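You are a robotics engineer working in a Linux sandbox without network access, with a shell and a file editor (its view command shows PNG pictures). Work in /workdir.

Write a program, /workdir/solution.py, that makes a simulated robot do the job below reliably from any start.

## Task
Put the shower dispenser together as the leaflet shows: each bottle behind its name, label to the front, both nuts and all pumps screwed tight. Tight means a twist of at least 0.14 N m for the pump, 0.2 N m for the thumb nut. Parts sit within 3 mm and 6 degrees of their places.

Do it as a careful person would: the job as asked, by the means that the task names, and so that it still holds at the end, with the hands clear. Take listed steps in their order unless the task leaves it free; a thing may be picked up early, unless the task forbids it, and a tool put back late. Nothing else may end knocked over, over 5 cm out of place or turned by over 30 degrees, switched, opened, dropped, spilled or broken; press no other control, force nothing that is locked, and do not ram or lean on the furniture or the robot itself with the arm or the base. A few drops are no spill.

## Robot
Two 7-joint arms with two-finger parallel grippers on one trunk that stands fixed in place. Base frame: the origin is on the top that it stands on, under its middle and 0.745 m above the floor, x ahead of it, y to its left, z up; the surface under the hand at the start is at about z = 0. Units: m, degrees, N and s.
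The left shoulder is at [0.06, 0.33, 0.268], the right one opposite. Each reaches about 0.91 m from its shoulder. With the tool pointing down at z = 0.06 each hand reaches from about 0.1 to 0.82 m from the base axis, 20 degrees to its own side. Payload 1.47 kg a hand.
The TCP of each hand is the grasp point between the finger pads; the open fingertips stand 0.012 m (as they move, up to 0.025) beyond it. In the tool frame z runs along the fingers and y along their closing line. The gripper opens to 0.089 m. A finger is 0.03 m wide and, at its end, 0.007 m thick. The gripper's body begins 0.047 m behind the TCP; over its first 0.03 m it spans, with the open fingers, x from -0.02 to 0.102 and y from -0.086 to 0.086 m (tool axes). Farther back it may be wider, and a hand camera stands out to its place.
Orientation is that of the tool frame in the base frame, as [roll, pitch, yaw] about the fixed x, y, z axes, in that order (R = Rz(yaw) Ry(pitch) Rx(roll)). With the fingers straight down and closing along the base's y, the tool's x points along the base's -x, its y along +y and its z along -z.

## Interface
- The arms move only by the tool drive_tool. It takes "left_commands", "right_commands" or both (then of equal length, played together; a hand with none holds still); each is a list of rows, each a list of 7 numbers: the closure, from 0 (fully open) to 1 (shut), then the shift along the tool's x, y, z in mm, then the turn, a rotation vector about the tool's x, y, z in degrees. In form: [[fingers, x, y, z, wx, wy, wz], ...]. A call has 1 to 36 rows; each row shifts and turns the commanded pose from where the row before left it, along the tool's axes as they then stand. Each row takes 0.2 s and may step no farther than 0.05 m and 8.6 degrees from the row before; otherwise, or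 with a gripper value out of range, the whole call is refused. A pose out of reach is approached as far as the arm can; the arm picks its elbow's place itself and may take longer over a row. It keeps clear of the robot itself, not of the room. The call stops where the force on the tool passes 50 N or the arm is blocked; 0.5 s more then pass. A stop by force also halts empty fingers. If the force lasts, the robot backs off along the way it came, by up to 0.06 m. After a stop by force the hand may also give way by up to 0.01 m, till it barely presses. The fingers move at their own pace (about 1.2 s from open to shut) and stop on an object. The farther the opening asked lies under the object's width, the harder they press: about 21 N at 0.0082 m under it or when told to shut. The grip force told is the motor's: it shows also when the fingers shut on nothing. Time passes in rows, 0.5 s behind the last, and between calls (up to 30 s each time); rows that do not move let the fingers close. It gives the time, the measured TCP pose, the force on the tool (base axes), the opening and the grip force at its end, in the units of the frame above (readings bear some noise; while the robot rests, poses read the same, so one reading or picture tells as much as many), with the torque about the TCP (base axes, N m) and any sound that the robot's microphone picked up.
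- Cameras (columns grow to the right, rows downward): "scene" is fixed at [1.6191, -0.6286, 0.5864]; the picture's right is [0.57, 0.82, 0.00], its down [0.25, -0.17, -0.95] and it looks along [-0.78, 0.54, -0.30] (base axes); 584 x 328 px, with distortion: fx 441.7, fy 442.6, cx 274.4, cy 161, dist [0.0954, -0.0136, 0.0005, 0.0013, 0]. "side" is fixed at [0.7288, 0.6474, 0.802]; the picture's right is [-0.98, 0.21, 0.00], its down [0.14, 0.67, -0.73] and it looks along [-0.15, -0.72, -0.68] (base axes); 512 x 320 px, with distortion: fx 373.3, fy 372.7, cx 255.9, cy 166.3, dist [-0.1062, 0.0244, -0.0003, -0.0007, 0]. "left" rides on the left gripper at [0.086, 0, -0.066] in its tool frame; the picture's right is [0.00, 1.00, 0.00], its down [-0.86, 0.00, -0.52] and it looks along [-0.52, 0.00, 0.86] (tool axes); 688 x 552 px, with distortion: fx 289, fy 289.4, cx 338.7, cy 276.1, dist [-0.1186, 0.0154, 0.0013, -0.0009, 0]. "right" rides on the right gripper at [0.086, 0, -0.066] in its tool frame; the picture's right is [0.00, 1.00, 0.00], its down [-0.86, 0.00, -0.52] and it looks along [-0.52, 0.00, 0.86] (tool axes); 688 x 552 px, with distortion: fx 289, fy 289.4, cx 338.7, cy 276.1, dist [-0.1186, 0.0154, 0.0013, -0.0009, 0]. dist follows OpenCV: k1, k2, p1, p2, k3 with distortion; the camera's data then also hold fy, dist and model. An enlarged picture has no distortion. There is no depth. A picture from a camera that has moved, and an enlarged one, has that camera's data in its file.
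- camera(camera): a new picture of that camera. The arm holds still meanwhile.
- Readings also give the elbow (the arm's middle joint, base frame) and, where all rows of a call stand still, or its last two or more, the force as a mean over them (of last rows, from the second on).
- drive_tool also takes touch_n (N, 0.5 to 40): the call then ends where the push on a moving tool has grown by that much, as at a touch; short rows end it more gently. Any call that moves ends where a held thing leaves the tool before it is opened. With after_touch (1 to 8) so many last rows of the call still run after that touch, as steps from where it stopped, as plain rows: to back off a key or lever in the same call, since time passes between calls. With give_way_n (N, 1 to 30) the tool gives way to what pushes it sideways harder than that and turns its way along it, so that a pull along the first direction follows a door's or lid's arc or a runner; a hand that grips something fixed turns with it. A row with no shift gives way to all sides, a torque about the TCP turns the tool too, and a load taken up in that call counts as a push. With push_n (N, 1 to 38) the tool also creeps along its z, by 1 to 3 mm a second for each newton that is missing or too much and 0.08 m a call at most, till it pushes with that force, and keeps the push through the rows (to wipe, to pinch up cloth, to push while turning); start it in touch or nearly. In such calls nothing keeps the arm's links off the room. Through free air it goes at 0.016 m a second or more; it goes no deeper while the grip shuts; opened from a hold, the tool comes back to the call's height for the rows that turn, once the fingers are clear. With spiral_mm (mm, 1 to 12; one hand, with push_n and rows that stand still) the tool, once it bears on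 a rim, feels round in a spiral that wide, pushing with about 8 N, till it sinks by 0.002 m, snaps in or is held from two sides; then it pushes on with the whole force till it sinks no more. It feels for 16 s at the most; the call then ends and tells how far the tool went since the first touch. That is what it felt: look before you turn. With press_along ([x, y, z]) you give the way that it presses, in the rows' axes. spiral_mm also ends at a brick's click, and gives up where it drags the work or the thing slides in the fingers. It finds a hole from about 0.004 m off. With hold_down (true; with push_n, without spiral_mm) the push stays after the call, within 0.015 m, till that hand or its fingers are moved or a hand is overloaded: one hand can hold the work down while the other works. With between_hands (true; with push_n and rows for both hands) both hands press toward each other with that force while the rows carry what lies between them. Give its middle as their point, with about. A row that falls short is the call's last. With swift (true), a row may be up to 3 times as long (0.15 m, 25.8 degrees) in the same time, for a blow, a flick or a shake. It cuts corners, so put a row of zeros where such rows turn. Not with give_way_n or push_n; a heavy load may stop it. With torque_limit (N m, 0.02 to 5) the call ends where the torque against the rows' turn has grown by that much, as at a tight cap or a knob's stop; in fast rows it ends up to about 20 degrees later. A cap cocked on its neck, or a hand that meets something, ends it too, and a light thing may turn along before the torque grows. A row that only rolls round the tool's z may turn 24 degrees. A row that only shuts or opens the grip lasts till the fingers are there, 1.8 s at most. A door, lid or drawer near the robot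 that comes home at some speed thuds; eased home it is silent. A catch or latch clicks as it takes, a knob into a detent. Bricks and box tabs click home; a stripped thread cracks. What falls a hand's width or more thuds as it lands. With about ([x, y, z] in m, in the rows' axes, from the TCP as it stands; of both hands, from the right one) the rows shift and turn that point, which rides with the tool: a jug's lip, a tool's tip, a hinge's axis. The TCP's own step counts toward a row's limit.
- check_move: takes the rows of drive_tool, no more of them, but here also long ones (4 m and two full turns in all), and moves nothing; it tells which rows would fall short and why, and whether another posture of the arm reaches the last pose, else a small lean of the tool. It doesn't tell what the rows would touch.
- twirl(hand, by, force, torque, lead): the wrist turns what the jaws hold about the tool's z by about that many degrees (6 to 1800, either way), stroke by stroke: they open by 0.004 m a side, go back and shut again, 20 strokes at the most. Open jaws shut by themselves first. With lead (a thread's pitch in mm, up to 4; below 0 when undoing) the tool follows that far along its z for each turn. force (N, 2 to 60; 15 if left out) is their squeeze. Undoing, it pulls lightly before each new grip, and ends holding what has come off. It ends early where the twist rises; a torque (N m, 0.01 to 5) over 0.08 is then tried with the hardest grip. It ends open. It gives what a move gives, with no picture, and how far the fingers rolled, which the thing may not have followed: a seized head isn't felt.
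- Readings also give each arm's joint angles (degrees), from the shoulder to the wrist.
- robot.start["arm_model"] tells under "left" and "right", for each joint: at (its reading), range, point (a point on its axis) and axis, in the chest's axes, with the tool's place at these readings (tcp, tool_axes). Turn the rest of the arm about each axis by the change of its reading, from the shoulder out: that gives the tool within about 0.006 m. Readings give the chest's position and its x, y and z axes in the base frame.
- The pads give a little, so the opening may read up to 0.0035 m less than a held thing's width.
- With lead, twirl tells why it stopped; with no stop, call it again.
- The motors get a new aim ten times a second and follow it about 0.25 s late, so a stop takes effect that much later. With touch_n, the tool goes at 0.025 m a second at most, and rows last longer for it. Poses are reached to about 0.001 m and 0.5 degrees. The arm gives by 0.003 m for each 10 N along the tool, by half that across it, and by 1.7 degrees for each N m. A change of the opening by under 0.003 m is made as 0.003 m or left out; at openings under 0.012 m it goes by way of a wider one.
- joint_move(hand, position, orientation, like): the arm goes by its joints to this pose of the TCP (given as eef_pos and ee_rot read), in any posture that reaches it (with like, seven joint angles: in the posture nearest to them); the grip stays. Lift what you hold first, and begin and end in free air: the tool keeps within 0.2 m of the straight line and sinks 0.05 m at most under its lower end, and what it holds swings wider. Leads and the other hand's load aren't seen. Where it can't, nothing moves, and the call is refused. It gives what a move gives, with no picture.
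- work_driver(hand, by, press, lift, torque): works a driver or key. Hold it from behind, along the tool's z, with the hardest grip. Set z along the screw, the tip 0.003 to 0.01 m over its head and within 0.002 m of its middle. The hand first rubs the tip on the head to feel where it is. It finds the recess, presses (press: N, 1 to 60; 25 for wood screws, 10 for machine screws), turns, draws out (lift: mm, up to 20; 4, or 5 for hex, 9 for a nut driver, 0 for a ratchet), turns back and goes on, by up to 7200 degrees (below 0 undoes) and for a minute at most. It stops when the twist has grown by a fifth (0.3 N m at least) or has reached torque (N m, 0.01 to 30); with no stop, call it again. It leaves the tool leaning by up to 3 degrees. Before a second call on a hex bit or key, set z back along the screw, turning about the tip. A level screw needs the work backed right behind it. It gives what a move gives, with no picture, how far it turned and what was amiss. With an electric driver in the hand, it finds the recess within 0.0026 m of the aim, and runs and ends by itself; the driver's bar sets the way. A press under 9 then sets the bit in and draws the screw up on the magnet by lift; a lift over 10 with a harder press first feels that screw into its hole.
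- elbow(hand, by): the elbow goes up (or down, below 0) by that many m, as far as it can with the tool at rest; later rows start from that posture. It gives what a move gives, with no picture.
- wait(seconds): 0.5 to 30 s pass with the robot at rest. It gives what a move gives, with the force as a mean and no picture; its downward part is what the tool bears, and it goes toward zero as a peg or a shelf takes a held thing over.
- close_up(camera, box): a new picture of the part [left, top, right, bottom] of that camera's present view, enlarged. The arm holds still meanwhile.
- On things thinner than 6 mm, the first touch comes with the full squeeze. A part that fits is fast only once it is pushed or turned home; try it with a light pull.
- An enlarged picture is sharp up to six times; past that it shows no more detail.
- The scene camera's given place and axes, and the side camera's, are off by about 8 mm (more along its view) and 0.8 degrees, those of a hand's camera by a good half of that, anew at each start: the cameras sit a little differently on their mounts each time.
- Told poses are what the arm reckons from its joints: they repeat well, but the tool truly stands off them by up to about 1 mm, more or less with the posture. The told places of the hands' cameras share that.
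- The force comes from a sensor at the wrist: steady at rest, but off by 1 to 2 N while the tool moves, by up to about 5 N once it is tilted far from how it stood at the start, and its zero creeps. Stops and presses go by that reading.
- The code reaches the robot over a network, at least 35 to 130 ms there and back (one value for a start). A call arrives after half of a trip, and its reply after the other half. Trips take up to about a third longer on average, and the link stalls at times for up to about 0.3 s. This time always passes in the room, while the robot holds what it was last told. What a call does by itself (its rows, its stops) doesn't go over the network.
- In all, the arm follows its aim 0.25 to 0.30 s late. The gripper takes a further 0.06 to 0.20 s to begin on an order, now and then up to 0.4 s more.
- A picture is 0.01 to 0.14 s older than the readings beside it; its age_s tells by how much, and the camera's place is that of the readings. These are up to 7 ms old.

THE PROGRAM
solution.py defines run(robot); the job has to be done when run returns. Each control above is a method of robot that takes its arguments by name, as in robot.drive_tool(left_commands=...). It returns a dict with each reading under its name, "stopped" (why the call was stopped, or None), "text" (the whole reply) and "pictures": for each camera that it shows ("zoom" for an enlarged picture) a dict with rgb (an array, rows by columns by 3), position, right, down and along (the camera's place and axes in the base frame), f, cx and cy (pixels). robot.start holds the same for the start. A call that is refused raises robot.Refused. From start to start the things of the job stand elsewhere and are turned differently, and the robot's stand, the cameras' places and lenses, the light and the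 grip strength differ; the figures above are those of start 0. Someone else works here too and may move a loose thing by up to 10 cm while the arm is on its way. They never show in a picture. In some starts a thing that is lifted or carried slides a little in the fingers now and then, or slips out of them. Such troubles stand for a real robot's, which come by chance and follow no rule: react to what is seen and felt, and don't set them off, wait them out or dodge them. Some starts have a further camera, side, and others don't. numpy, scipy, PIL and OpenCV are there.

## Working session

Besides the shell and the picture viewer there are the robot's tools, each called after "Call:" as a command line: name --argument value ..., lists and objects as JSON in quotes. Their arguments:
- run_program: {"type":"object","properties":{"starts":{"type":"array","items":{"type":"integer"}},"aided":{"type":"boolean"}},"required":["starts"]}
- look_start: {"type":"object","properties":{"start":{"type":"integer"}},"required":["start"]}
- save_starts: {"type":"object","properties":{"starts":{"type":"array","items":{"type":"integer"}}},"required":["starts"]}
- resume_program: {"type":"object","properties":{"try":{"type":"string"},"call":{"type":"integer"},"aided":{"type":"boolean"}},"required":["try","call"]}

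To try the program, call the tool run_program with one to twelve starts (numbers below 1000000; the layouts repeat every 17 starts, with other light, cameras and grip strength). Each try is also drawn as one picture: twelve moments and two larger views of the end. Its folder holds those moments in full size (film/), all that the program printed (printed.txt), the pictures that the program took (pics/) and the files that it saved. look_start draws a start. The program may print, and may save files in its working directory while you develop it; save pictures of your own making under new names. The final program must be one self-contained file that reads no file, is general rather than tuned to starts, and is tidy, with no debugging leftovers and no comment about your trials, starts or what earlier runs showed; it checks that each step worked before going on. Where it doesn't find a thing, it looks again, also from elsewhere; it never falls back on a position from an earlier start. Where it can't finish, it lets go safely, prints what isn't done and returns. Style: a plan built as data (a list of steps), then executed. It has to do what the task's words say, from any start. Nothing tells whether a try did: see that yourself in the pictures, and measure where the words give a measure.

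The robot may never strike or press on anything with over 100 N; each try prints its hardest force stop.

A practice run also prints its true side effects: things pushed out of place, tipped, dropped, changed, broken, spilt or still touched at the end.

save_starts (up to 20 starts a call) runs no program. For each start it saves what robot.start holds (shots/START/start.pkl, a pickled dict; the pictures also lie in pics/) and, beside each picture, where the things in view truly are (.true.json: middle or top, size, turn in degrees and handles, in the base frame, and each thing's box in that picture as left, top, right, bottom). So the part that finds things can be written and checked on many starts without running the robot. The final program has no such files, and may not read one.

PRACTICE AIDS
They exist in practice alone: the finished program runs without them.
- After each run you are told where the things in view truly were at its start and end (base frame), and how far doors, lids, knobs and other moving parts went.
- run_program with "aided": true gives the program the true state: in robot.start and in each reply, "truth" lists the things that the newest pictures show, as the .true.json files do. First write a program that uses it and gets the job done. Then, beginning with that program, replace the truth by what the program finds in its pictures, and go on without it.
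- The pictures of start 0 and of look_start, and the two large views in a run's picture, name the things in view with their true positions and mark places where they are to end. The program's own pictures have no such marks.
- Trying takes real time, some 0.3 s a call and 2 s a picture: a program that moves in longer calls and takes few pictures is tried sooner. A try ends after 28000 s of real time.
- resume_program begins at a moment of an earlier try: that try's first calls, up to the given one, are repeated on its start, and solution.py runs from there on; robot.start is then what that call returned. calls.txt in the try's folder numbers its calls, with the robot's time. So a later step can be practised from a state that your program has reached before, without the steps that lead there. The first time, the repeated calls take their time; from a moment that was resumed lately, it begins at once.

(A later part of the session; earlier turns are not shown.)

```bash
cd /workdir; cat src/a_base.py src/b_arm.py
```

```text
"""Assemble the shower dispenser: three bottles, the locking bar, two thumb nuts, three pumps.

Poses are 4x4 matrices in the base frame. A part's frame has its origin under the middle of its
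foot, z up and x toward its front (name plates, label, nozzle). Lengths in m, angles in degrees.
"""
from contextlib import suppress
from dataclasses import dataclass, replace
from functools import cache
from itertools import cycle, islice, permutations, product

import cv2
import numpy as np
from scipy.spatial import ConvexHull
from scipy.spatial.transform import Rotation

# ---------------------------------------------------------------- dimensions of the kit

BOARD_TOP = 0.009
BASE_HALF, BASE_TOP = (0.045, 0.140), 0.012
POCKET_YS, POCKET_HALF, POCKET_TOP = (-0.07, 0.0, 0.07), 0.031, 0.037
POST_YS, POST_RADIUS, POST_TOP, STUD_TOP = (-0.122, 0.122), 0.007, 0.117, 0.136
BOTTLE_HALF, BOTTLE_SHOULDER, BOTTLE_TOP = 0.025, 0.105, 0.131
NECK_RADIUS, MOUTH_RADIUS = 0.012, 0.0095
BAR_HALF, BAR_THICK, BAR_REST = (0.022, 0.137), 0.006, 0.012
NUT_RADIUS, NUT_HEIGHT = 0.0123, 0.016
COLLAR_RADIUS, COLLAR_HEIGHT, HEAD_RADIUS, PUMP_TOP = 0.016, 0.016, 0.0113, 0.040
NOZZLE_REACH, BARREL_RADIUS, TUBE_RADIUS, TUBE_LENGTH = 0.032, 0.0057, 0.003, 0.100
RACK_HALF, RACK_ENDS, RACK_SHELF, RACK_TOP = 0.021, (-0.114, 0.124), 0.036, 0.112
COLLAR_SEAT = 0.1192
LEAFLET_HALF, LEAFLET_HEIGHT, LEAFLET_LEAN = 0.21, 0.30, 30


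@dataclass(frozen=True)
class Thread:
    """Its pitch, the turn from its start until it is tight, the twist to feel, and the last pull after that."""
    pitch: float
    travel: float
    twist: float
    last_pull: int

    @property
    def depth(self):
        return self.pitch * self.travel / 360


THREADS = {"nut": Thread(0.001, 2160, 0.22, 75), "pump": Thread(0.003, 714, 0.17, 9)}

# ---------------------------------------------------------------- the robot

FULL_OPENING = 0.0888
SHOULDER = {"left": np.array([0.06, 0.33, 0.268]), "right": np.array([0.06, -0.33, 0.268])}
UPPER_ARM, FOREARM, WRIST_OFFSET, HAND_LENGTH = 0.298, 0.351, 0.076, 0.247
CAMERA = np.array([0.086, 0.0, -0.066])
WRIST_RANGE = 150
UP = np.array([0.0, 0.0, 1.0])
DOWN = np.diag([1.0, -1.0, -1.0, 1.0])


class Setback(Exception):
    """A step did not work out this time; it may be tried again."""


class Refusal(Setback):
    """The robot turned a call down, so nothing has moved."""


def wrap(angle):
    return (angle + 180) % 360 - 180


def norm(vector):
    return float(np.linalg.norm(vector))


def pose(position=(0, 0, 0), turn=(0, 0, 0)):
    """Pose from a position and a rotation vector."""
    out = np.eye(4)
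    out[:3, :3] = cv2.Rodrigues(np.radians(np.array(turn, float)))[0]
    out[:3, 3] = position
    return out


def upright(position, yaw):
    return pose(position, (0, 0, yaw))


def raised(frame, height):
    return pose(UP * height) @ frame


def inverse(frame):
    return np.linalg.inv(frame)


def apply(frame, points):
    return np.asarray(points, float) @ frame[:3, :3].T + frame[:3, 3]


def turn_of(frame):
    return Rotation.from_matrix(frame[:3, :3]).as_rotvec(degrees=True)


def heading(frame):
    """Turn about the vertical that is left when the tilt is taken out."""
    return float(np.degrees(np.arctan2(frame[1, 0] - frame[0, 1], frame[0, 0] + frame[1, 1])))


def bearing(vector):
    return float(np.degrees(np.arctan2(vector[1], vector[0])))


def tilt(frame):
    return float(np.degrees(np.arccos(np.clip(frame[2, 2], -1, 1))))


def tool_pose(position, yaw, lean=(0, 0, 0)):
    """Fingers down, the camera toward yaw, then leant about the tool's own axes."""
    return upright(position, yaw) @ DOWN @ pose(turn=lean)


def tool_yaw(tool):
    return heading(tool @ DOWN)


def tool_lean(tool):
    return turn_of(inverse(tool_pose((0, 0, 0), tool_yaw(tool))) @ tool)


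def leant(tool):
    return tilt(tool @ DOWN)


def fingertip_reach(opening):
    """How far the fingertips stand beyond the TCP; the linkage swings on an arc."""
    return -0.0308 + np.sqrt(0.055 ** 2 - ((opening - 0.018) / 2) ** 2)


# ---------------------------------------------------------------- moving

class Link:
    """The connection to the robot, with its latest readings."""

    def __init__(self, robot):
        self.robot = robot
        self.state = dict(robot.start)

    def act(self, control, **arguments):
        try:
            reply = getattr(self.robot, control)(**arguments)
        except self.robot.Refused as refusal:
            raise Refusal(f"{control} was refused: {refusal}") from None
        self.state.update(reply)
        return reply


class Offset:
    """How far a tool truly stands from where its arm reckons it to be."""

    def __init__(self):
        self.frame = np.eye(4)


class Arm:
    def __init__(self, link, name):
        self.link, self.name = link, name
        self.side = 1 if name == "left" else -1
        self.closure = 0.0
        self.offset, self.lens = Offset(), Lens()
        self.aim = self.tool

    def read(self, key):
        return np.array(self.link.state[f"{self.name}_{key}"], float)

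    @property
    def tool(self):
        turn = Rotation.from_euler("xyz", self.read("ee_rot"), degrees=True)
        return pose(self.position, turn.as_rotvec(degrees=True))

    @property
    def position(self):
        return apply(self.offset.frame, self.read("eef_pos"))

    @property
    def opening(self):
        return float(self.read("opening"))

    def azimuth(self, position):
        """The tool's yaw at which the last joint is in the middle of its range."""
        return bearing(position - SHOULDER[self.name])

    def wrist_turn(self, tool):
        return wrap(tool_yaw(tool) - self.azimuth(tool[:3, 3]))

    @property
    def yaw(self):
        """The aimed yaw, counted on past a half turn as the last joint counts it."""
        rough = self.azimuth(self.position) + self.side * self.read("joint angles")[6]
        return rough + wrap(tool_yaw(self.aim) - rough)

    def wrist(self, tool):
        """The way from the shoulder to the middle of the wrist."""
        axis = tool[:3, 2]
        flange = tool[:3, 3] - HAND_LENGTH * axis - SHOULDER[self.name]
        outward = flange * (1, 1, 0) - (flange[:2] @ axis[:2]) * axis
        return flange - WRIST_OFFSET * outward / norm(outward)

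    def spare_reach(self, tool):
        wrist = self.wrist(tool)
        return min(UPPER_ARM + FOREARM - 0.009 - norm(wrist), norm(wrist[:2]) - 0.10 + min(wrist[2], 0))

    def elbow(self, tool):
        """The way from the shoulder to the elbow when that is as high as it goes."""
        wrist = self.wrist(tool)
        way = wrist / norm(wrist)
        above = (UP - way[2] * way) / np.sqrt(1 - way[2] ** 2)
        out = (UPPER_ARM ** 2 - FOREARM ** 2 + norm(wrist) ** 2) / (2 * norm(wrist))
        return out * way + np.sqrt(max(0, UPPER_ARM ** 2 - out ** 2)) * above

    def upper_arm_axis(self, tool):
        return SHOULDER[self.name] + np.outer((0.45, 0.6, 0.8), self.elbow(tool))

    def forearm_points(self, tool):
        """The outline of the elbow and the forearm."""
        girth = np.linspace(0.085, 0.055, 8)[:, None, None] * np.vstack([np.eye(3), -np.eye(3)])
        return (SHOULDER[self.name] + np.linspace(self.elbow(tool), self.wrist(tool), 8)[:, None] + girth).reshape(-1, 3)

    def reaches(self, tool):
        return self.spare_reach(tool) > 0 and abs(self.wrist_turn(tool)) <= WRIST_RANGE

    def run(self, control, **arguments):
        """Call a control that leaves the aim where the tool is."""
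        reply = self.link.act(control, **arguments)
        self.aim = self.tool
        return reply

    def drive(self, rows, **options):
        """Play rows of [shift in m, turn]; returns why they were stopped, or None."""
        for first in range(0, len(rows), 36):
            part = np.array(rows[first:first + 36], float)
            commands = [[self.closure, *(row[:3] * 1000).tolist(), *row[3:].tolist()] for row in part]
            aim = self.aim
            stopped = self.run("drive_tool", **{f"{self.name}_commands": commands}, **options)["stopped"]
            if stopped:
                return stopped
            for row in part:
                aim = aim @ pose(row[:3], row[3:])
            # The readings scatter about the aim, so they correct it only in part.
            slip = inverse(self.aim) @ aim
            if norm(slip[:3, 3]) < 0.002 and norm(turn_of(slip)) < 1:
                self.aim = self.aim @ pose(0.7 * slip[:3, 3], 0.7 * turn_of(slip))
        return None

    def detour(self, first, last):
        """A waypoint that keeps a wide swing from passing close to the shoulder."""
        ends = [tool[:2, 3] - SHOULDER[self.name][:2] for tool in (first, last)]
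        middle = (ends[0] + ends[1]) / 2
        radius = min(map(norm, ends))
        if norm(middle) > min(radius, 0.33) - 0.01:
            return []
        spot = np.r_[SHOULDER[self.name][:2] + middle * radius / norm(middle), first[2, 3]]
        turn = (self.wrist_turn(first) + self.wrist_turn(last)) / 2
        return [tool_pose(spot, self.azimuth(spot) + turn, (tool_lean(first) + tool_lean(last)) / 2)]

    def within_reach(self, tool):
        """The pose, drawn in toward the shoulder as far as the arm needs."""
        inward = upright((0, 0, 0), self.azimuth(tool[:3, 3]))[:3, 0] * -0.01
        for _ in range(15):
            if self.spare_reach(tool) > 0.003 or norm(tool[:2, 3] - SHOULDER[self.name][:2]) < 0.4:
                break
            tool = pose(inward) @ tool
        return tool

    def sweep(self, targets, start, speed=0.1, spin=60, yaw=None):
        """Poses a row apart along straight legs; the wrist takes the way round that its range allows."""
        poses, here, yaw_here = [], start, self.yaw
        for target in targets:
            yaw_there = self.azimuth(target[:3, 3]) + self.wrist_turn(target) if yaw is None else yaw
            if abs(wrap(yaw_there - yaw_here)) < 20 and abs(self.wrist_turn(target)) > WRIST_RANGE:
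                yaw_there = yaw_here + wrap(yaw_there - yaw_here)
            before = np.r_[here[:3, 3], yaw_here, tool_lean(here)]
            change = np.r_[target[:3, 3], yaw_there, tool_lean(target)] - before
            angle = abs(change[3]) + norm(change[4:])
            count = int(np.ceil(max(norm(change[:3]) / speed, angle / spin) / 0.2 - 1e-4))
            weights = np.r_[0.5, np.ones(count - 1), 0.5] if count > 1 else np.ones(count)
            for share in np.cumsum(weights) / weights.sum():
                values = before + share * change
                poses.append(tool_pose(values[:3], values[3], values[4:]))
            here, yaw_here = target, yaw_there
        return poses

    def rows_through(self, targets, speed, spin, yaw=None):
        poses = [self.aim, *self.sweep(targets, self.aim, speed, spin, yaw)]
        steps = [inverse(here) @ there for here, there in zip(poses, poses[1:])]
        return [np.r_[step[:3, 3], turn_of(step)] for step in steps]

    def move(self, *targets, speed=0.2, yaw=None, brisk=False):
        """Move through free air and make sure of arriving."""
        rows = self.rows_through(targets, speed, 90 if brisk else 42, yaw)
        stopped = self.drive(rows + [np.zeros(6)] * (2 if brisk else 1), **({"swift": True} if brisk else {}))
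        if not stopped and not self.stands_at(targets[-1]):
            stopped = self.drive([np.zeros(6)] * 2) or norm(self.read("contact_force")) > 8 and "it met something"
        if not stopped and not self.stands_at(targets[-1]):
            stopped = self.drive(self.rows_through(targets[-1:], 0.05, 20, yaw) + [np.zeros(6)] * 2)
        if stopped or not self.stands_at(targets[-1]):
            raise Setback(f"the {self.name} hand did not arrive ({stopped or 'out of reach'})")

    def stands_at(self, target):
        miss = inverse(target) @ self.tool
        return norm(miss[:3, 3]) < 0.003 and norm(turn_of(miss)) < 2

    def approach(self, target, touch, speed=0.025):
        """Move slowly until something is touched; tells whether it was."""
        return self.drive(self.rows_through([target], speed, 20), touch_n=touch) is not None

    def look(self, at=None, zoom=1):
        """A picture of the hand's camera, enlarged round a point if asked."""
        view = View(self.link.act("camera", camera=self.name)["pictures"][self.name], self)
        if zoom == 1:
            return view
        size = np.array(view.rgb.shape[1::-1])
        half = size / zoom / 2
        middle = np.clip(view.pixels(at), half, size - half)
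        box = [int(edge) for edge in (*(middle - half), *(middle + half))]
        return View(self.link.act("close_up", camera=self.name, box=box)["pictures"]["zoom"], self)

    def set_opening(self, opening):
        """Have the fingers go to this opening during the next move."""
        self.closure = float(np.clip(1 - opening / FULL_OPENING, 0, 1))

    def grip(self, opening=0.0):
        self.set_opening(opening)
        self.drive([np.zeros(6)])

    def swing(self, tool):
        """Go by the joints, into the posture that has the elbow up over the line from the shoulder to the wrist."""
        like = [-self.side * bearing(self.wrist(tool)), 10, 0, 90, 0, 80, self.side * self.wrist_turn(tool)]
        told = inverse(self.offset.frame) @ tool
        self.run("joint_move", hand=self.name, position=told[:3, 3].tolist(), like=[float(angle) for angle in like],
                 orientation=Rotation.from_matrix(tool[:3, :3]).as_euler("xyz", degrees=True).tolist())
        if leant(tool) > 25:
            with suppress(Setback):
                self.run("elbow", hand=self.name, by=0.2)

    @property
    def strayed(self):
        return abs(self.read("joint angles")[2]) > 25
```

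```bash
cd /workdir; cat src/g_job.py
```

```text
# ---------------------------------------------------------------- the job

STROKE = 270


class Job:
    def __init__(self, robot):
        self.link = Link(robot)
        self.bench = Bench()
        self.hands = Hands(self.link, self.bench)
        self.views = [View(robot.start["pictures"][arm.name], arm) for arm in self.hands.arms
                      if arm.name in robot.start["pictures"]]
        self.overviews = cycle([(0.45, 0.0), (0.45, -0.25), (0.45, 0.25)])

    def find_holder(self):
        """Find the holder, and let both cameras learn their true places from it."""
        bench = self.bench
        views, self.views = self.views or self.hands.look_around(next(self.overviews)), []
        for view in views:
            view.lens.board = Lens().board * np.percentile(view.rgb[view.clear > 0], 65) / 125
            view.renew()
        bench.holder.frame = bench.spot_holder(views)
        if bench.holder.frame is None:
            raise Setback("the holder is not in sight")
        views = []
        for arm in self.hands.arms:
            centre = bench.holder.frame[:3, 3] + (0, 0.07 * arm.side, 0)
            views += self.hands.look_around(centre, arm, back=0.02, stagger=0.06)
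        if not bench.calibrate(views):
            raise Setback("the holder and its name plates are not seen clearly")
        bench.note_fixtures(views)
        self.views = views

    def find_parts(self):
        bench = self.bench
        for part in bench.parts.values():
            part.frame = None
        for names, side in ((PUMPS, 1), (BOTTLES, -1)):
            group = [bench.parts[name] for name in names]
            spots = [part.frame[:3, 3] for part in group if bench.find(part, self.views)]
            views = self.hands.look_around(np.mean(spots or [apply(bench.holder.frame, (0, 0.25 * side, 0))], axis=0))
            self.views += views
            bench.align(self.views)
            for part in group:
                part.frame = None
            for part in group:
                bench.find(part, views)
        for part in bench.parts.values():
            if part.frame is None and not bench.find(part, self.views):
                self.search(part)
            elif part.kind == "bottle":
                self.find_label(part, self.views)
        bench.settle(self.views)

    def find_label(self, bottle, views):
        """Look at the faces of a standing bottle that are in doubt, until it is clear which one bears the label."""
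        for _ in range(4):
            if self.bench.turn_to_label(bottle, views):
                return
            views = views + self.hands.look_at_front(bottle.frame, (0.11, 0, 0.27), (0, 20, 35))
        raise Setback(f"the label of the {bottle.name} is not to be found")

    def search(self, part):
        """Look for a part round where it was last, then over the whole board; returns the wide views that show it."""
        bench, hands = self.bench, self.hands
        if part.frame is not None:
            bench.lose(part)
        hints, looks = [], [(hands.look_around, apply(bench.holder.frame, (0.05, y, 0))) for y in (0, -0.25, 0.25)]
        if part.kind == "nut" and bench.rack.frame is not None:
            looks.insert(0, (hands.look_under, bench.rack.frame[:3, 3]))
        if part.last_seen is not None:
            hints = [part.last_seen, bench.goal(part)]
            looks.insert(0, (hands.look_around, part.last_seen[:3, 3]))
        for look, centre in looks:
            views = look(centre)
            if not bench.find(part, views, hints, any_rest=True):
                continue
            zoom = ZOOMS[part.kind]
            if zoom > 1 or norm((heart(part) - centre)[:2]) > 0.06:
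                closer = (hands.look_under(heart(part), zoom) if bench.under_rack(part)
                          else hands.look_around(heart(part), back=0.1, zoom=zoom))
                if not bench.find(part, closer, [part.frame], any_rest=True, sure=0.95):
                    continue
                views += closer if zoom == 1 else []
            if part.kind == "bottle" and not fallen(part):
                try:
                    self.find_label(part, views)
                except Setback:
                    bench.lose(part)
                    raise
            return views
        raise Setback(f"the {part.name} is not to be found")

    def push_out(self, nut):
        """Borrow the nearest pump, and push a nut that no finger reaches out from under the rack with its tube."""
        bench, hands = self.bench, self.hands
        pump = min((bench.parts[name] for name in PUMPS), key=lambda pump: norm(pump.home[:3, 3] - heart(nut)))
        if pump.frame is None:
            self.search(pump)
        grasp = hands.best_grasp(pump, bench.pushing_places(pump, nut))
        if not grasp:
            raise Setback(f"no hand can bring a tube under the rack to {nut.name}")
        hands.take(grasp)
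        hands.push_with_tube()
        hands.set_aside(pump.home)
        self.search(pump)

    def grasp_for_goal(self, part):
        """A grasp that takes the part to its goal. If it is hemmed in or has fallen, it is first shifted or stood up."""
        bench, hands = self.bench, self.hands
        for _ in range(7):
            grasp = hands.best_grasp(part, bench.next_places(part))
            awkward = not grasp or (grasp.cost > EASY and (fallen(part) or len(hands.failed_picks) > 1))
            shift = awkward and hands.shifting_grasp(part, grasp.cost - 2 if grasp else np.inf)
            if grasp and not shift and not fallen(part):
                return grasp
            grasp = shift or grasp
            if grasp:
                hands.take(grasp)
                hands.set_aside(grasp.goal)
            else:
                hands.leeway = min(hands.leeway + 0.003, 0.006)
                if not bench.under_rack(part):
                    break
                self.push_out(part)
            self.search(part)
        bench.lose(part)
        raise Setback(f"no hand can get the {part.name} to its place")

    def fit_part(self, name):
        """Bring a part to its place: a bottle into its pocket, the bar, a nut or a pump onto its thread."""
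        bench, hands, part = self.bench, self.hands, self.bench.parts[name]
        if bench.holder_in_doubt:
            bench.regain_holder(hands.look_around(bench.holder.frame[:3, 3]))
        if part.frame is None:
            for other in bench.disturbed(part, self.search(part)):
                self.search(other)
        if not bench.in_place(part):
            grasp, part.screwed = self.grasp_for_goal(part), 0.0
            hands.take(grasp)
            hands.carry()
            self.seat(grasp)
            hands.release()
            self.check(part, grasp.arm, bench.in_place)
        bench.fitted.add(part)

    def seat(self, grasp):
        """Line the load up with its place, by sight, and set it down there."""
        bench, hands, part = self.bench, self.hands, grasp.part
        turn = pose(turn=(0, 0, heading(inverse(bench.goal(part)) @ grasp.goal)))
        for _ in range(3):
            bench.follow_holder([hands.look_at_load()])
            grasp.goal = bench.goal(part) @ turn
            if part.kind == "pump":
                if grasp.arm.position[2] - grasp.place[2, 3] > TUBE_LENGTH:
                    hands.thread_tube(0.04)
                bench.follow_neck(part, hands.look_at_load())
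                grasp.goal = bench.goal(part)
            if hands.lower():
                return
            grasp.arm.move(raised(grasp.arm.aim, 0.025), speed=0.08)
        raise Setback(f"the {part.name} does not go down on its seat")

    def check(self, part, arm, as_it_should):
        """Look at a part from just above it and, if that leaves a doubt, from all sides."""
        bench, view = self.bench, arm.look()
        bench.follow_holder([view])
        spread = (0.003, 0.003, 0.002, 0, 0, 0 if part.kind == "nut" else 3)
        if bench.recheck(part, [view], spread) < 0.5 or not as_it_should(part):
            self.search(part)
        if not as_it_should(part):
            raise Setback(f"the {part.name} does not sit as it should")

    def screw(self, name):
        """Turn a nut or a pump down its thread, stroke by stroke, and tighten it."""
        part = self.bench.parts[name]
        self.fit_part(name)
        thread, arm = THREADS[part.kind], self.hands.nearest(part.frame[:3, 3])
        self.hover(arm, part)
        if self.bench.recheck(part, [arm.look()], (0.002, 0.002, 0.0003, 0, 0, 3 * (part.kind == "pump"))) < 0.4:
            self.search(part)
            self.fit_part(name)
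            self.hover(arm, part)
        snug = False
        while part.screwed < thread.travel + 400:
            room = self.grip_for_stroke(arm, part)
            if not snug:
                fast = int(np.clip(thread.travel - 60 - part.screwed, 0, room) // 18)
                snug = self.twist(arm, part, [18] * fast + [4] * int((room - 18 * fast) // 4), torque_limit=0.12)
            elif self.tighten(arm, part):
                break
            else:
                snug = False
        else:
            raise Setback(f"{name} does not come tight")
        arm.grip(HANDLES[part.kind].width + 0.012)
        arm.move(raised(arm.aim, 0.06))
        self.check(part, arm, self.bench.screwed_down)
        self.bench.fitted.add(part)

    def hover(self, arm, part):
        self.hands.use(arm)
        arm.set_opening(HANDLES[part.kind].width + 0.012)
        self.hands.travel(arm, raised(self.stroke_start(arm, part)[0], 0.055))

    def stroke_start(self, arm, part):
        """The grip on a threaded part that has the wrist far back and spares a nozzle, and its yaw."""
        yaw = arm.azimuth(part.frame[:3, 3]) + STROKE / 2
        if part.kind == "pump":
            yaw = min(yaw, heading(part.frame) + 15 + 180 * np.floor((yaw + 15 - heading(part.frame)) / 180))
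        return upright(part.frame[:3, 3], 0) @ hold_of(part.kind, yaw), yaw

    def grip_for_stroke(self, arm, part):
        """Take a fresh grip on a threaded part; gives the turn that the wrist then has room for."""
        width, (tool, yaw) = HANDLES[part.kind].width, self.stroke_start(arm, part)
        hovering = arm.position[2] - tool[2, 3] > 0.02
        if not hovering:
            arm.grip(width + 0.012)
        if part.kind == "nut" and not hovering:
            arm.move(tool, brisk=True)
        else:
            arm.move(raised(arm.aim, 0 if hovering else 0.042), raised(tool, 0.042), brisk=True)
            if arm.approach(tool, touch=5):
                raise Setback(f"the fingers met something beside {part.name}")
        arm.grip()
        if abs(arm.opening - width) > 0.005:
            self.bench.lose(part)
            raise Setback(f"the fingers did not close on {part.name}")
        return yaw - arm.azimuth(part.frame[:3, 3]) + STROKE / 2

    def twist(self, arm, part, steps, **options):
        """Turn the gripped part clockwise, following its thread down; tells whether the twist stopped that."""
        thread, yaw = THREADS[part.kind], arm.yaw
        left = max(0, thread.travel - part.screwed)
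        sinking = np.diff(np.minimum(np.cumsum([0, *steps]), left)) / 360 * thread.pitch
        stopped = arm.drive([np.array([0, 0, down, 0, 0, step]) for down, step in zip(sinking, steps)], **options)
        turn = yaw - arm.yaw
        part.frame = part.frame @ pose((0, 0, -min(turn, left) / 360 * thread.pitch), (0, 0, -turn))
        part.screwed += turn
        return stopped is not None

    def tighten(self, arm, part):
        """Turn slowly until the full twist is felt, and tell whether it was. The wrist swings back a little
        where it stops, so it then pulls on; the fingers slip before that can do harm."""
        thread, idle = THREADS[part.kind], arm.read("moment")[2]
        if not self.twist(arm, part, [1.5] * 36, torque_limit=thread.twist):
            return False
        for pull in (thread.last_pull, 6, 6, 6):
            self.twist(arm, part, [3] * (pull // 3))
            if arm.read("moment")[2] - idle > thread.twist + 0.045:
                break
        return True

    def inspect(self):
        """Look the finished work over from all sides."""
        bench = self.bench
        views = self.hands.look_around(bench.holder.frame[:3, 3], back=0.04)
        bench.follow_holder(views)
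        matches = fit(views, dict.fromkeys(bench.parts.values(), (0.003, 0.003, 0.002, 0, 0, 3)), bench.known)
        amiss = [part.name for part, match in matches.items()
                 if match < 0.35 or not (bench.screwed_down if part.kind in THREADS else bench.in_place)(part)]
        if amiss:
            raise Setback("not seen in place: " + ", ".join(amiss))

    def clear_hands(self):
        for arm in self.hands.arms:
            self.hands.park(arm)


PLAN = [("find the holder", Job.find_holder), ("find the parts", Job.find_parts)]
PLAN += [(f"stand the {name} behind its name", Job.fit_part, name) for name in BOTTLES]
PLAN += [("lay the locking bar over the necks", Job.fit_part, "locking bar")]
PLAN += [step for name in NUTS + PUMPS
         for step in ((f"set {name} on its thread", Job.fit_part, name), (f"screw {name} tight", Job.screw, name))]
PLAN += [("look the work over", Job.inspect), ("clear the hands", Job.clear_hands)]
ATTEMPTS = 12

# A fit that has no edges or no views to go by ends in a ValueError.
TROUBLES = (Setback, ValueError)


def carry_out(job, title, action, *arguments):
    """Try a step until it works; tells whether it did."""
    for _ in range(ATTEMPTS):
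        try:
            action(job, *arguments)
            return True
        except TROUBLES as trouble:
            print(f"{title}: {trouble}")
        with suppress(*TROUBLES):
            job.hands.let_go()
    return False


def run(robot):
    job = Job(robot)
    for number, step in enumerate(PLAN):
        if not carry_out(job, *step):
            with suppress(*TROUBLES):
                job.clear_hands()
            print("Not done:", "; ".join(step[0] for step in PLAN[number:]))
            return
    print("The dispenser is put together.")
```

```bash
cd /workdir; cat src/c_space.py src/d_sight.py
```

```text
# ---------------------------------------------------------------- free space

def block(low, high, spacing=0.01):
    """Points over the faces of a box."""
    axes = [np.linspace(a, b, max(2, int(np.ceil(abs(b - a) / spacing)) + 1)) for a, b in zip(low, high)]
    points = np.array(list(product(*axes)))
    return points[(np.isclose(points, low) | np.isclose(points, high)).any(axis=1)]


def ring(radius, z, count=24):
    angle = np.linspace(0, 2 * np.pi, count, endpoint=False)
    return np.c_[radius * np.cos(angle), radius * np.sin(angle), np.full(count, z)]


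def hand_pieces(opening):
    """The fingers, their links and the hand's body, as clouds of points in the tool frame."""
    inner, tip = opening / 2, fingertip_reach(opening)
    knuckle = np.array([0, np.interp(opening, [0, 0.045, 0.089], [0.055, 0.071, 0.087]),
                        np.interp(opening, [0, 0.045, 0.089], [-0.041, -0.047, -0.069])])
    link = np.linspace([0, inner + 0.016, tip - 0.042], knuckle, 9)
    root = np.linspace([0, inner + 0.003, tip - 0.042], [0, 0.015, -0.06], 9)
    finger = [np.vstack([block((-0.016, inner, tip - 0.04), (0.016, inner + 0.007, tip)),
                         block((-0.010, inner + 0.007, tip - 0.04), (0.010, inner + 0.013, tip - 0.01))]),
              np.vstack([bar + (x, 0, 0) for bar in (link, root) for x in np.linspace(-0.011, 0.011, 5)])]
    round_slice = np.sign(ring(1, 0, 32)) * np.abs(ring(1, 0, 32)) ** 0.6
    body = [round_slice * (np.interp(z, [-0.145, -0.047], [0.036, 0.024]), 0.051, 0) + (0, 0, z)
            for z in np.linspace(-0.145, -0.047, 8)]
    return [*finger, *[piece * (1, -1, 1) for piece in finger],
            np.vstack([*body, block((-0.02, -0.04, -0.048), (0.02, 0.04, -0.047), 0.006)])]


def hand_points(opening):
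    """The outline of the hand, with its plug, camera and wrist."""
    return np.vstack([*hand_pieces(opening),
                      block((-0.056, -0.018, -0.119), (-0.033, 0.018, -0.081), 0.013),
                      block((0.074, -0.014, -0.097), (0.109, 0.014, -0.062), 0.007),
                      np.linspace((0.036, 0, -0.118), (0.08, 0, -0.087), 6),
                      ring(0.052, -0.16), ring(0.05, -0.20), ring(0.06, -0.24), ring(0.07, -0.30)])


def fingertips(opening):
    sides = [side * (opening / 2 + thickness) for side in (-1, 1) for thickness in (0, 0.007)]
    return np.array([(x, y, fingertip_reach(opening)) for x, y in product((-0.015, 0, 0.015), sides)])


class Box:
    def __init__(self, frame, low, high):
        low, high = np.array(low, float), np.array(high, float)
        middle = frame @ pose((low + high) / 2)
        self.into, self.half = inverse(middle), (high - low) / 2
        extent = np.abs(middle[:3, :3]) @ self.half
        self.low, self.high = middle[:3, 3] - extent, middle[:3, 3] + extent

    def distance(self, points):
        beyond = np.abs(apply(self.into, points)) - self.half
        return np.linalg.norm(np.maximum(beyond, 0), axis=1) + np.minimum(beyond.max(axis=1), 0)


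def clearance(points, boxes, enough=0.02):
    """The least distance from the points to the boxes, below zero where one is inside."""
    low, high = points.min(axis=0) - enough, points.max(axis=0) + enough
    near = [box for box in boxes if (box.low < high).all() and (box.high > low).all()]
    return min([enough] + [float(box.distance(points).min()) for box in near])


SOLIDS = {
    "bottle": [((-BOTTLE_HALF, -BOTTLE_HALF, 0), (BOTTLE_HALF, BOTTLE_HALF, BOTTLE_SHOULDER)),
               ((-NECK_RADIUS, -NECK_RADIUS, BOTTLE_SHOULDER), (NECK_RADIUS, NECK_RADIUS, BOTTLE_TOP))],
    "bar": [((-BAR_HALF[0], -BAR_HALF[1], 0), (BAR_HALF[0], BAR_HALF[1], BAR_THICK))],
    "nut": [((-0.011, -0.011, 0), (0.011, 0.011, NUT_HEIGHT))],
    "pump": [((-0.015, -0.015, 0), (0.015, 0.015, COLLAR_HEIGHT)),
             ((-0.011, -0.011, COLLAR_HEIGHT), (0.011, 0.011, PUMP_TOP)),
             ((0, -0.004, 0.032), (NOZZLE_REACH, 0.004, 0.038)),
             ((-0.003, -0.003, -TUBE_LENGTH), (0.003, 0.003, 0))],
    "holder": [((-BASE_HALF[0], -BASE_HALF[1], 0), (BASE_HALF[0], BASE_HALF[1], BASE_TOP)),
               ((-POCKET_HALF, -0.101, 0), (POCKET_HALF, 0.101, POCKET_TOP)),
               *[((-POST_RADIUS, y - POST_RADIUS, 0), (POST_RADIUS, y + POST_RADIUS, POST_TOP)) for y in POST_YS],
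               *[((-0.003, y - 0.003, 0), (0.003, y + 0.003, STUD_TOP)) for y in POST_YS]],
    "leaflet": [((-0.17, -LEAFLET_HALF - 0.01, -0.1), (0.01, LEAFLET_HALF + 0.01, LEAFLET_HEIGHT + 0.005))],
    "bar rest": [((-0.026, y - 0.007, -BAR_REST), (0.026, y + 0.007, 0)) for y in (-0.035, 0.035)],
    "rack": [((-RACK_HALF, RACK_ENDS[0], RACK_SHELF - 0.006), (RACK_HALF, RACK_ENDS[1], RACK_TOP)),
             *[((-RACK_HALF, y - 0.006 * (y > 0), 0), (RACK_HALF, y + 0.006 * (y < 0), RACK_TOP)) for y in RACK_ENDS]],
}


def solids(kind, frame):
    return [Box(frame, low, high) for low, high in SOLIDS[kind]]


def outline(kind):
    return np.vstack([block(low, high, 0.015) for low, high in SOLIDS[kind]])


# ---------------------------------------------------------------- what things look like

def drum(radius, low, high):
    return np.vstack([ring(radius, low), ring(radius, high)])


def brick(low, high, rounding=0.0):
    corners = np.array(list(product(*zip(np.add(low, rounding), np.subtract(high, rounding)))))
    ball = np.array([way for way in product((-1, 0, 1), repeat=3) if any(way)], float)
    ball *= rounding / np.linalg.norm(ball, axis=1, keepdims=True)
    return np.unique((corners[:, None] + ball).reshape(-1, 3).round(6), axis=0)


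def along(loop, spacing):
    """Evenly spaced points round a loop, and its direction at each."""
    sides = np.roll(loop, -1, axis=0) - loop
    lengths = np.linalg.norm(sides, axis=1) + 1e-12
    ends = np.cumsum(lengths)
    marks = (np.arange(max(8, ends[-1] // spacing)) + 0.5) / max(8, ends[-1] // spacing) * ends[-1]
    side = np.searchsorted(ends, marks)
    ways = sides[side] / lengths[side, None]
    return loop[side] + ways * (marks - ends[side] + lengths[side])[:, None], ways


class Shape:
    """Convex pieces that make the silhouette, and rims: flat loops, each running anticlockwise
    round what has its colour. Glossy faces, given as planes, mirror their surroundings at a slant."""

    def __init__(self, pieces, rims=(), silhouette=True, glossy=()):
        self.pieces, self.rims, self.silhouette, self.glossy = pieces, rims, silhouette, np.reshape(glossy, (-1, 4))
        faces = [np.unique(ConvexHull(piece).equations.round(6), axis=0) for piece in pieces]
        self.planes, self.firsts = np.vstack(faces), np.cumsum([0] + [len(face) for face in faces[:-1]])

    def blocks(self, eye, points, limit):
        """Whether the rays from the eye through the points enter the shape before this share of the way."""
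        gap = -(self.planes[:, :3] @ eye + self.planes[:, 3]) - 0.0005
        rate = (points - eye) @ self.planes[:, :3].T + 1e-12
        enter = np.maximum.reduceat(np.where(rate < 0, gap / rate, 0), self.firsts, axis=1)
        leave = np.minimum.reduceat(np.where(rate > 0, gap / rate, limit), self.firsts, axis=1)
        return (enter < np.minimum(leave, limit)).any(axis=1)

    def edges(self, seen_from):
        """Points, directions and colour of the edges that show, given the shape's pose in a camera's frame."""
        eye = inverse(seen_from)[:3, 3]
        spacing = max(norm(eye) / 80, 0.0015)
        slant = (self.glossy[:, :3] @ eye + self.glossy[:, 3]) / norm(eye)
        mirrors = self.glossy[(slant > -0.02) & (slant < 0.2)]
        for piece in self.pieces if self.silhouette else ():
            local = apply(seen_from, piece)
            if local[:, 2].min() > 0.01:
                flat = (local[:, :2] / local[:, 2:]).astype(np.float32)
                points, ways = along(piece[cv2.convexHull(flat, clockwise=True, returnPoints=False)[:, 0]], spacing)
                keep = ~self.blocks(eye, points, 9) & (points @ mirrors[:, :3].T + mirrors[:, 3] < -0.0052).all(axis=1)
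                yield points[keep], ways[keep], None
        for rim in self.rims:
            way = eye - rim.loop.mean(axis=0)
            if way @ rim.facing > 0.2 * norm(way):
                points, ways = along(rim.loop, spacing)
                keep = ~self.blocks(eye, points, 0.99)
                yield points[keep], ways[keep], rim.colour


@dataclass(frozen=True)
class Rim:
    loop: np.ndarray
    facing: tuple = (0, 0, 1)
    colour: str = None


LABEL = np.array([(BOTTLE_HALF, y, z) for y, z in ((-0.019, 0.039), (0.019, 0.039), (0.019, 0.094), (-0.019, 0.094))])
SHEET = np.array([(0, y, z) for y, z in ((-1, 0), (1, 0), (1, 1), (-1, 1))]) * (0, LEAFLET_HALF, LEAFLET_HEIGHT)
BAR_FACE = np.array([(x, y, 1) for x, y in ((-1, -1), (1, -1), (1, 1), (-1, 1))]) * (*BAR_HALF, BAR_THICK)
BAR_HOLES = [ring(0.014, BAR_THICK) + (0, y, 0) for y in POCKET_YS] + [ring(0.0036, BAR_THICK) + (0, y, 0) for y in POST_YS]
NECK = drum(NECK_RADIUS, BOTTLE_SHOULDER, BOTTLE_TOP)
MOUTH = Rim(ring(MOUTH_RADIUS, BOTTLE_TOP), colour="dark")
PUMP_BODY = Shape([drum(COLLAR_RADIUS, 0, COLLAR_HEIGHT), drum(0.005, COLLAR_HEIGHT, 0.026),
                   drum(HEAD_RADIUS, 0.026, PUMP_TOP)])

SHAPES = {
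    "holder": Shape([brick((-BASE_HALF[0], -BASE_HALF[1], 0), (*BASE_HALF, BASE_TOP), 0.002),
                     *[brick((-POCKET_HALF, y - POCKET_HALF, 0), (POCKET_HALF, y + POCKET_HALF, POCKET_TOP))
                       for y in POCKET_YS]]),
    "rack": Shape([*[brick((-RACK_HALF, RACK_ENDS[0], z - 0.006), (RACK_HALF, RACK_ENDS[1], z))
                     for z in (RACK_SHELF, RACK_TOP)], *[brick(*wall) for wall in SOLIDS["rack"][1:]]]),
    "leaflet": Shape([np.vstack([SHEET, SHEET - (0.003, 0, 0)])], [Rim(SHEET, (1, 0, 0))], silhouette=False),
    "neck": Shape([NECK], [MOUTH]),
    "bottle": Shape([brick((-BOTTLE_HALF, -BOTTLE_HALF, 0), (BOTTLE_HALF, BOTTLE_HALF, BOTTLE_SHOULDER), 0.0048), NECK],
                    [MOUTH, Rim(LABEL, (1, 0, 0), "pale")],
                    glossy=[(x, y, 0, -BOTTLE_HALF) for x, y in ((1, 0), (-1, 0), (0, 1), (0, -1))]),
    "bar": Shape([brick((-BAR_HALF[0], -BAR_HALF[1], 0), (*BAR_HALF, BAR_THICK))],
                 [Rim(BAR_FACE), *[Rim(hole[::-1]) for hole in BAR_HOLES]], silhouette=False),
    "nut": Shape([drum(NUT_RADIUS, 0.005, NUT_HEIGHT), drum(0.007, 0, 0.005)],
                 [Rim(ring(0.003, NUT_HEIGHT), colour="dark"), Rim(ring(0.003, 0)[::-1], (0, 0, -1), "dark")]),
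    "pump": Shape([*PUMP_BODY.pieces, brick((0, -0.004, 0.032), (NOZZLE_REACH, 0.004, 0.038), 0.001)]),
}

# Hues as (red - green, green - blue) over brightness, in light that makes the work board grey.
HUES = {"orange": (0.63, 0.55), "green": (-0.56, 0.32), "blue": (-0.33, -0.58), "brass": (0.27, 0.72)}


@dataclass(eq=False)
class Part:
    name: str
    kind: str
    colour: str
    frame: np.ndarray = None
    last_seen: np.ndarray = None
    home: np.ndarray = None
    screwed: float = 0.0


class Lens:
    """How a hand camera truly sits on its mount, and how it renders the work board's colour."""

    def __init__(self):
        self.frame = np.eye(4)
        self.board = np.array([133.0, 120.0, 100.0])


class View:
    """One picture of a hand camera."""

    def __init__(self, picture, arm):
        self.rgb = cv2.GaussianBlur(picture["rgb"].astype(np.float32), (0, 0), 0.7)
        self.offset, self.lens = arm.offset, arm.lens
        axes = Rotation.from_matrix(np.array([picture["right"], picture["down"], picture["along"]]).T)
        self.told = pose(picture["position"], axes.as_rotvec(degrees=True))
        self.focal = np.array([picture["f"], picture.get("fy", picture["f"])])
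        self.centre = np.array([picture["cx"], picture["cy"]])
        self.distortion = picture.get("dist", [0] * 5)
        self.hand = [apply(inverse(self.offset.frame @ self.told) @ arm.tool, piece) for piece in hand_pieces(arm.opening)]
        self.maps, self.clear = {}, self.beside_hand()

    def renew(self):
        """Take up what has been learnt about the lens."""
        self.maps, self.clear = {}, self.beside_hand()

    @property
    def frame(self):
        return self.offset.frame @ self.told @ self.lens.frame

    def project(self, local):
        """Pixels of points in the camera's frame; those beside or behind it land far outside."""
        depth = np.maximum(local[..., 2], np.hypot(local[..., 0], local[..., 1]) / 2.2 + 1e-9)
        x, y = local[..., 0] / depth, local[..., 1] / depth
        k1, k2, p1, p2, k3 = self.distortion
        r = x * x + y * y
        gain = 1 + r * (k1 + r * (k2 + r * k3))
        bent = [x * gain + 2 * p1 * x * y + p2 * (r + 2 * x * x), y * gain + p1 * (r + 2 * y * y) + 2 * p2 * x * y]
        return np.where(depth[..., None] > local[..., 2:], -1000, np.stack(bent, -1) * self.focal + self.centre)

    def pixels(self, points):
        return self.project(apply(inverse(self.frame), points))

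    def beside_hand(self):
        """An image that is 1 where the hand does not hide the scene."""
        clear = np.zeros(self.rgb.shape[:2], np.float32)
        clear[3:-3, 3:-3] = 1
        for piece in self.hand:
            pixels = self.project(apply(inverse(self.lens.frame), piece))
            pixels = pixels[pixels[:, 0] > -1000]
            if len(pixels) > 2:
                cv2.fillConvexPoly(clear, cv2.convexHull(pixels.astype(np.int32)), 0)
        return cv2.erode(clear, np.ones((5, 5)))

    def map(self, colour):
        """An image that is about 1 where the picture has this colour and lower elsewhere."""
        if colour not in self.maps:
            red, green, blue = cv2.split(self.rgb / self.lens.board.astype(np.float32))
            level = (red + green + blue) / 3 + 0.05
            warm, yellow = (red - green) / level, (green - blue) / level
            if colour in HUES:
                image = 1 - np.hypot(warm - HUES[colour][0], yellow - HUES[colour][1]) / 0.6
            elif colour == "black":
                image = 1.35 * (1 - np.minimum(level, 1.5)) - 1.5 * np.maximum(np.hypot(warm, yellow + 0.07) - 0.15, 0)
            elif colour == "steel":
                image = 0.3 + 0.5 * level - 4 * np.minimum(np.hypot(warm + 0.06, yellow + 0.16), 0.3)
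            elif colour == "pale":
                image = 1 - np.hypot(warm + 0.03, yellow + 0.08) / 0.6 + 0.7 * np.minimum(level - 1, 0)
            else:
                image = -np.log(level + 0.2)
            self.maps[colour] = image.astype(np.float32)
        return self.maps[colour]


def sample(image, pixels):
    """Values of an image at any array of pixels; 0 outside it."""
    flat = np.ascontiguousarray(pixels, np.float32).reshape(-1, 2)
    grid = np.resize(flat, (len(flat) // 1000 + 1, 1000, 2)) if len(flat) else np.zeros((1, 1, 2), np.float32)
    values = cv2.remap(image, grid, None, cv2.INTER_LINEAR).reshape(-1, *image.shape[2:])
    return values[:len(flat)].reshape(*pixels.shape[:-1], *image.shape[2:])


def in_sight(view, points, others):
    """Which points are in the picture and hidden neither by the hand nor by other parts."""
    seen = sample(view.clear, view.pixels(points)) > 0.99
    for other in others:
        into = inverse(other.frame)
        seen[seen] = ~SHAPES[other.kind].blocks(apply(into, view.frame[:3, 3]), apply(into, points[seen]), 0.995)
    return seen


# ---------------------------------------------------------------- fitting shapes to pictures

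def steepest(fall, steps, near, width):
    """For each row, the place and height of the best peak of fall that is close to near."""
    peaks = (fall[:, 1:-1] >= fall[:, :-2]) & (fall[:, 1:-1] > fall[:, 2:])
    best = np.argmax(fall[:, 1:-1] * peaks / (1 + ((steps[1:-1] - near) / width) ** 2), axis=1)
    before, peak, after = (fall[np.arange(len(best)), best + k] for k in range(3))
    place = steps[1 + best] + 0.25 * np.clip((after - before) / (2 * peak - before - after + 1e-6), -1, 1)
    return place, peak * peaks[np.arange(len(best)), best]


def find_edges(view, pixels, normals, colour, reach):
    """How far out along the normals the colour ends, and how sure that is."""
    def across(offsets):
        return pixels[:, None] + normals[:, None] * offsets[..., None]

    steps = np.arange(-reach - 1, reach + 1.1, 0.5)
    clear = sample(view.clear, across(steps)) > 0.99
    fall = sample(view.map(colour), across(steps - 1)) - sample(view.map(colour), across(steps + 1))
    rough, contrast = steepest(fall * clear, steps, 0, reach)
    close = np.arange(-2, 2.1, 0.5)
    change = sample(view.rgb, across(rough[:, None] + close - 0.7)) - sample(view.rgb, across(rough[:, None] + close + 0.7))
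    fine, sharp = steepest((change * change[:, 3:6].sum(axis=1, keepdims=True)).sum(axis=2), close, 0, 2)
    return rough + fine * (sharp > 0), np.clip(contrast / 0.2 - 0.25, 0, 1) * np.where(sharp > 0, 1, 0.3)


class Edges:
    """Points on the edges that a part should show in a view, and how far off the picture has them."""

    def __init__(self, view, part, others, reach):
        seen_from = inverse(view.frame) @ part.frame
        others = [other for other in others if other is not part]
        found = [np.zeros((0, 9))]
        for points, ways, colour in SHAPES[part.kind].edges(seen_from):
            keep = in_sight(view, apply(part.frame, points), others)
            points, ways = points[keep], ways[keep]
            pixels = view.project(apply(seen_from, points))
            normals = (view.project(apply(seen_from, points + 1e-4 * ways)) - pixels) @ [[0, 1], [-1, 0]]
            normals /= np.linalg.norm(normals, axis=1, keepdims=True) + 1e-12
            found.append(np.column_stack([points, pixels, normals,
                                          *find_edges(view, pixels, normals, colour or part.colour, reach)]))
        found = np.vstack(found)
        self.points, self.pixels, self.normals = found[:, :3], found[:, 3:5], found[:, 5:7]
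        self.miss, self.weight = found[:, 7], found[:, 8]
        local = apply(seen_from, self.points)
        slope = np.stack([((view.project(local + 1e-5 * axis) - self.pixels) * self.normals).sum(axis=1) / 1e-5
                          for axis in np.eye(3)], axis=1)
        own = slope @ seen_from[:3, :3]
        by_part = np.hstack([rate @ part.frame[:3, :3].T for rate in (own, np.radians(np.cross(self.points, own)))])
        self.rates = {part: by_part, view.offset: -by_part, view.lens: -np.c_[slope, np.radians(np.cross(local, slope))]}

    def slopes(self, body):
        """How far the points move in the picture as the body is shifted and turned."""
        return self.rates.get(body, np.zeros((len(self.points), 6)))


def poses(positions, turns):
    out = np.tile(np.eye(4), (len(turns), 1, 1))
    out[:, :3, :3], out[:, :3, 3] = Rotation.from_rotvec(turns, degrees=True).as_matrix(), positions
    return out


def at_each(frames, points):
    return points @ frames[:, :3, :3].swapaxes(1, 2) + frames[:, None, :3, 3]


def nudged(frame, changes):
    """The frame, shifted and turned on the spot by each of the changes."""
    return poses(frame[:3, 3] + changes[:, :3], changes[:, 3:]) @ pose(-frame[:3, 3]) @ frame


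def fit(views, spreads, others=(), reaches=(8, 5, 3, 2, 2)):
    """Move parts, lenses and offsets, each by about its spread (three shifts, three turns, in the base's axes) at
    most, until the parts' edges lie on those in the views. Gives for each part the share of its edges that do."""
    bodies = list(spreads)
    parts = [body for body in bodies if isinstance(body, Part)]
    starts, scale = [body.frame for body in bodies], np.concatenate([spreads[body] for body in bodies]) + 1e-9
    for reach in reaches:
        edges = {(view, part): Edges(view, part, others, reach) for view, part in product(views, parts)}
        slopes = np.vstack([np.hstack([edge.slopes(body) for body in bodies]) for edge in edges.values()]) * scale
        miss, weight = (np.concatenate([getattr(edge, key) for edge in edges.values()]) for key in ("miss", "weight"))
        strayed = np.concatenate([np.r_[(body.frame - start)[:3, 3], turn_of(body.frame @ inverse(start))]
                                  for start, body in zip(starts, bodies)]) / scale * (scale > 1e-8)
        step = np.zeros(len(scale))
        for _ in range(6):
            trust = 0.3 * weight / (1 + ((miss - slopes @ step) / (0.25 * reach)) ** 2)
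            step = np.linalg.solve(slopes.T @ (slopes * trust[:, None]) + np.eye(len(scale)),
                                   slopes.T @ (trust * miss) - strayed)
        for body, change in zip(bodies, (step * scale).reshape(-1, 6)):
            body.frame = nudged(body.frame, change[None])[0]
    matched = {part: np.concatenate([edges[view, part].weight * (np.abs(edges[view, part].miss) < 1.3) for view in views])
               for part in parts}
    return {part: float(shares.sum() / (len(shares) + 3)) for part, shares in matched.items()}


# ---------------------------------------------------------------- searching

def pairs(xs, ys, z):
    return np.array([(x, y, z) for x, y in product(xs, ys)])


# For each kind: points inside it, which show its colour from every side, and points round it.
PROBES = {
    "holder": (pairs((-0.036, 0, 0.036), np.linspace(-0.13, 0.13, 7), 0.01),
               np.vstack([pairs((-0.065, 0.065), np.linspace(-0.13, 0.13, 5), 0),
                          pairs((-0.035, -0.02, 0.02, 0.035), (-0.16, 0.16), 0)])),
    "leaflet": (block((0, -0.2, 0.01), (0, 0.2, 0.29), 0.06), along(1.15 * SHEET - (0, 0, 0.02), 0.05)[0]),
    "bottle": (np.vstack([block((-0.021, -0.021, 0.005), (0.021, 0.021, 0.1), 0.035), ring(0.009, 0.127, 8)]),
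               np.vstack([ring(0.046, 0.02, 8), ring(0.046, 0.09, 8), ring(0.024, 0.13, 8)])),
    "bar": (np.vstack([pairs((-0.018, 0.018), np.linspace(-0.13, 0.13, 8), 0.005),
                       pairs((0,), (-0.1, -0.035, 0.035, 0.1), 0.005)]),
            np.vstack([pairs((-0.032, 0.032), np.linspace(-0.13, 0.13, 5), 0.005),
                       pairs((-0.005, 0.005), (-0.148, *POCKET_YS, 0.148), 0.005)])),
    "nut": (np.vstack([ring(0.009, 0.007, 6), ring(0.009, 0.014, 6)]), ring(0.02, 0.01, 10)),
    "pump": (np.vstack([ring(0.013, 0.003, 6), ring(0.013, 0.013, 6), ring(0.008, 0.037, 6),
                        pairs(np.linspace(0.016, 0.03, 6), (0,), 0.035)]),
             np.vstack([ring(0.025, 0.008, 8), ring(0.02, 0.035, 8)[1:], ring(0.01, -0.012, 4)])),
}
HEARTS = {"holder": (0, 0, 0.01), "bottle": (0, 0, 0.06), "bar": (0, 0.035, 0.005), "nut": (0, 0, 0.009),
          "pump": (0, 0, 0.015), "leaflet": (0, 0, 0.13)}


def coloured(views, colour, points, others=()):
    """For each point, the share of the views in which it lies on this colour."""
    hits, looks = 0, 0.4
    for view in views:
        pixels = view.pixels(points)
        seen = in_sight(view, points, others) if others else sample(view.clear, pixels)
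        hits, looks = hits + seen * np.clip(sample(view.map(colour), pixels) / 0.3 - 1.2, 0, 1), looks + seen
    return hits / looks


def likeness(views, part, frames, others=()):
    """For each pose, how well the part's colour fills its shape and no more than that."""
    scores = []
    for batch in np.array_split(frames, len(frames) // 5000 + 1):
        inside, outside = (coloured(views, part.colour, at_each(batch, probes), others) for probes in PROBES[part.kind])
        scores.append(inside.mean(axis=1) - 0.6 * outside.mean(axis=1))
    return np.concatenate(scores)


def candidates(views, part, spots, turns, spread, count):
    """The likeliest poses of a part that has its heart near one of the spots and about one of the turns."""
    centred = inverse(pose(HEARTS[part.kind]))
    shares = coloured(views, part.colour, spots)
    spots = spots[np.argsort(-shares)[:min(np.count_nonzero(shares > 0.3), 60000 // len(turns))]]
    frames = poses(np.repeat(spots, len(turns), axis=0), np.tile(turns, (len(spots), 1)))
    scores = likeness(views, part, frames @ centred) if len(frames) else np.zeros(0)
    chance, found = np.random.default_rng(0), []
    while len(found) < count and scores.max(initial=0) > 0.15:
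        best = frames[np.argmax(scores)]
        alike = np.einsum("nij,ij->n", frames[:, :3, :3], best[:3, :3]) > 2.2
        scores[(np.linalg.norm(frames[:, :3, 3] - best[:3, 3], axis=1) < 0.025) & alike] = 0
        for shrink in (1, 0.7, 0.5, 0.35, 0.25):
            changes = chance.normal(size=(150, 6)) * spread * shrink
            likeliest = np.argsort(-likeness(views, part, nudged(best, changes) @ centred))[:10]
            best = nudged(best, changes[likeliest].mean(axis=0, keepdims=True))[0]
        found.append(best @ centred)
    return found
```

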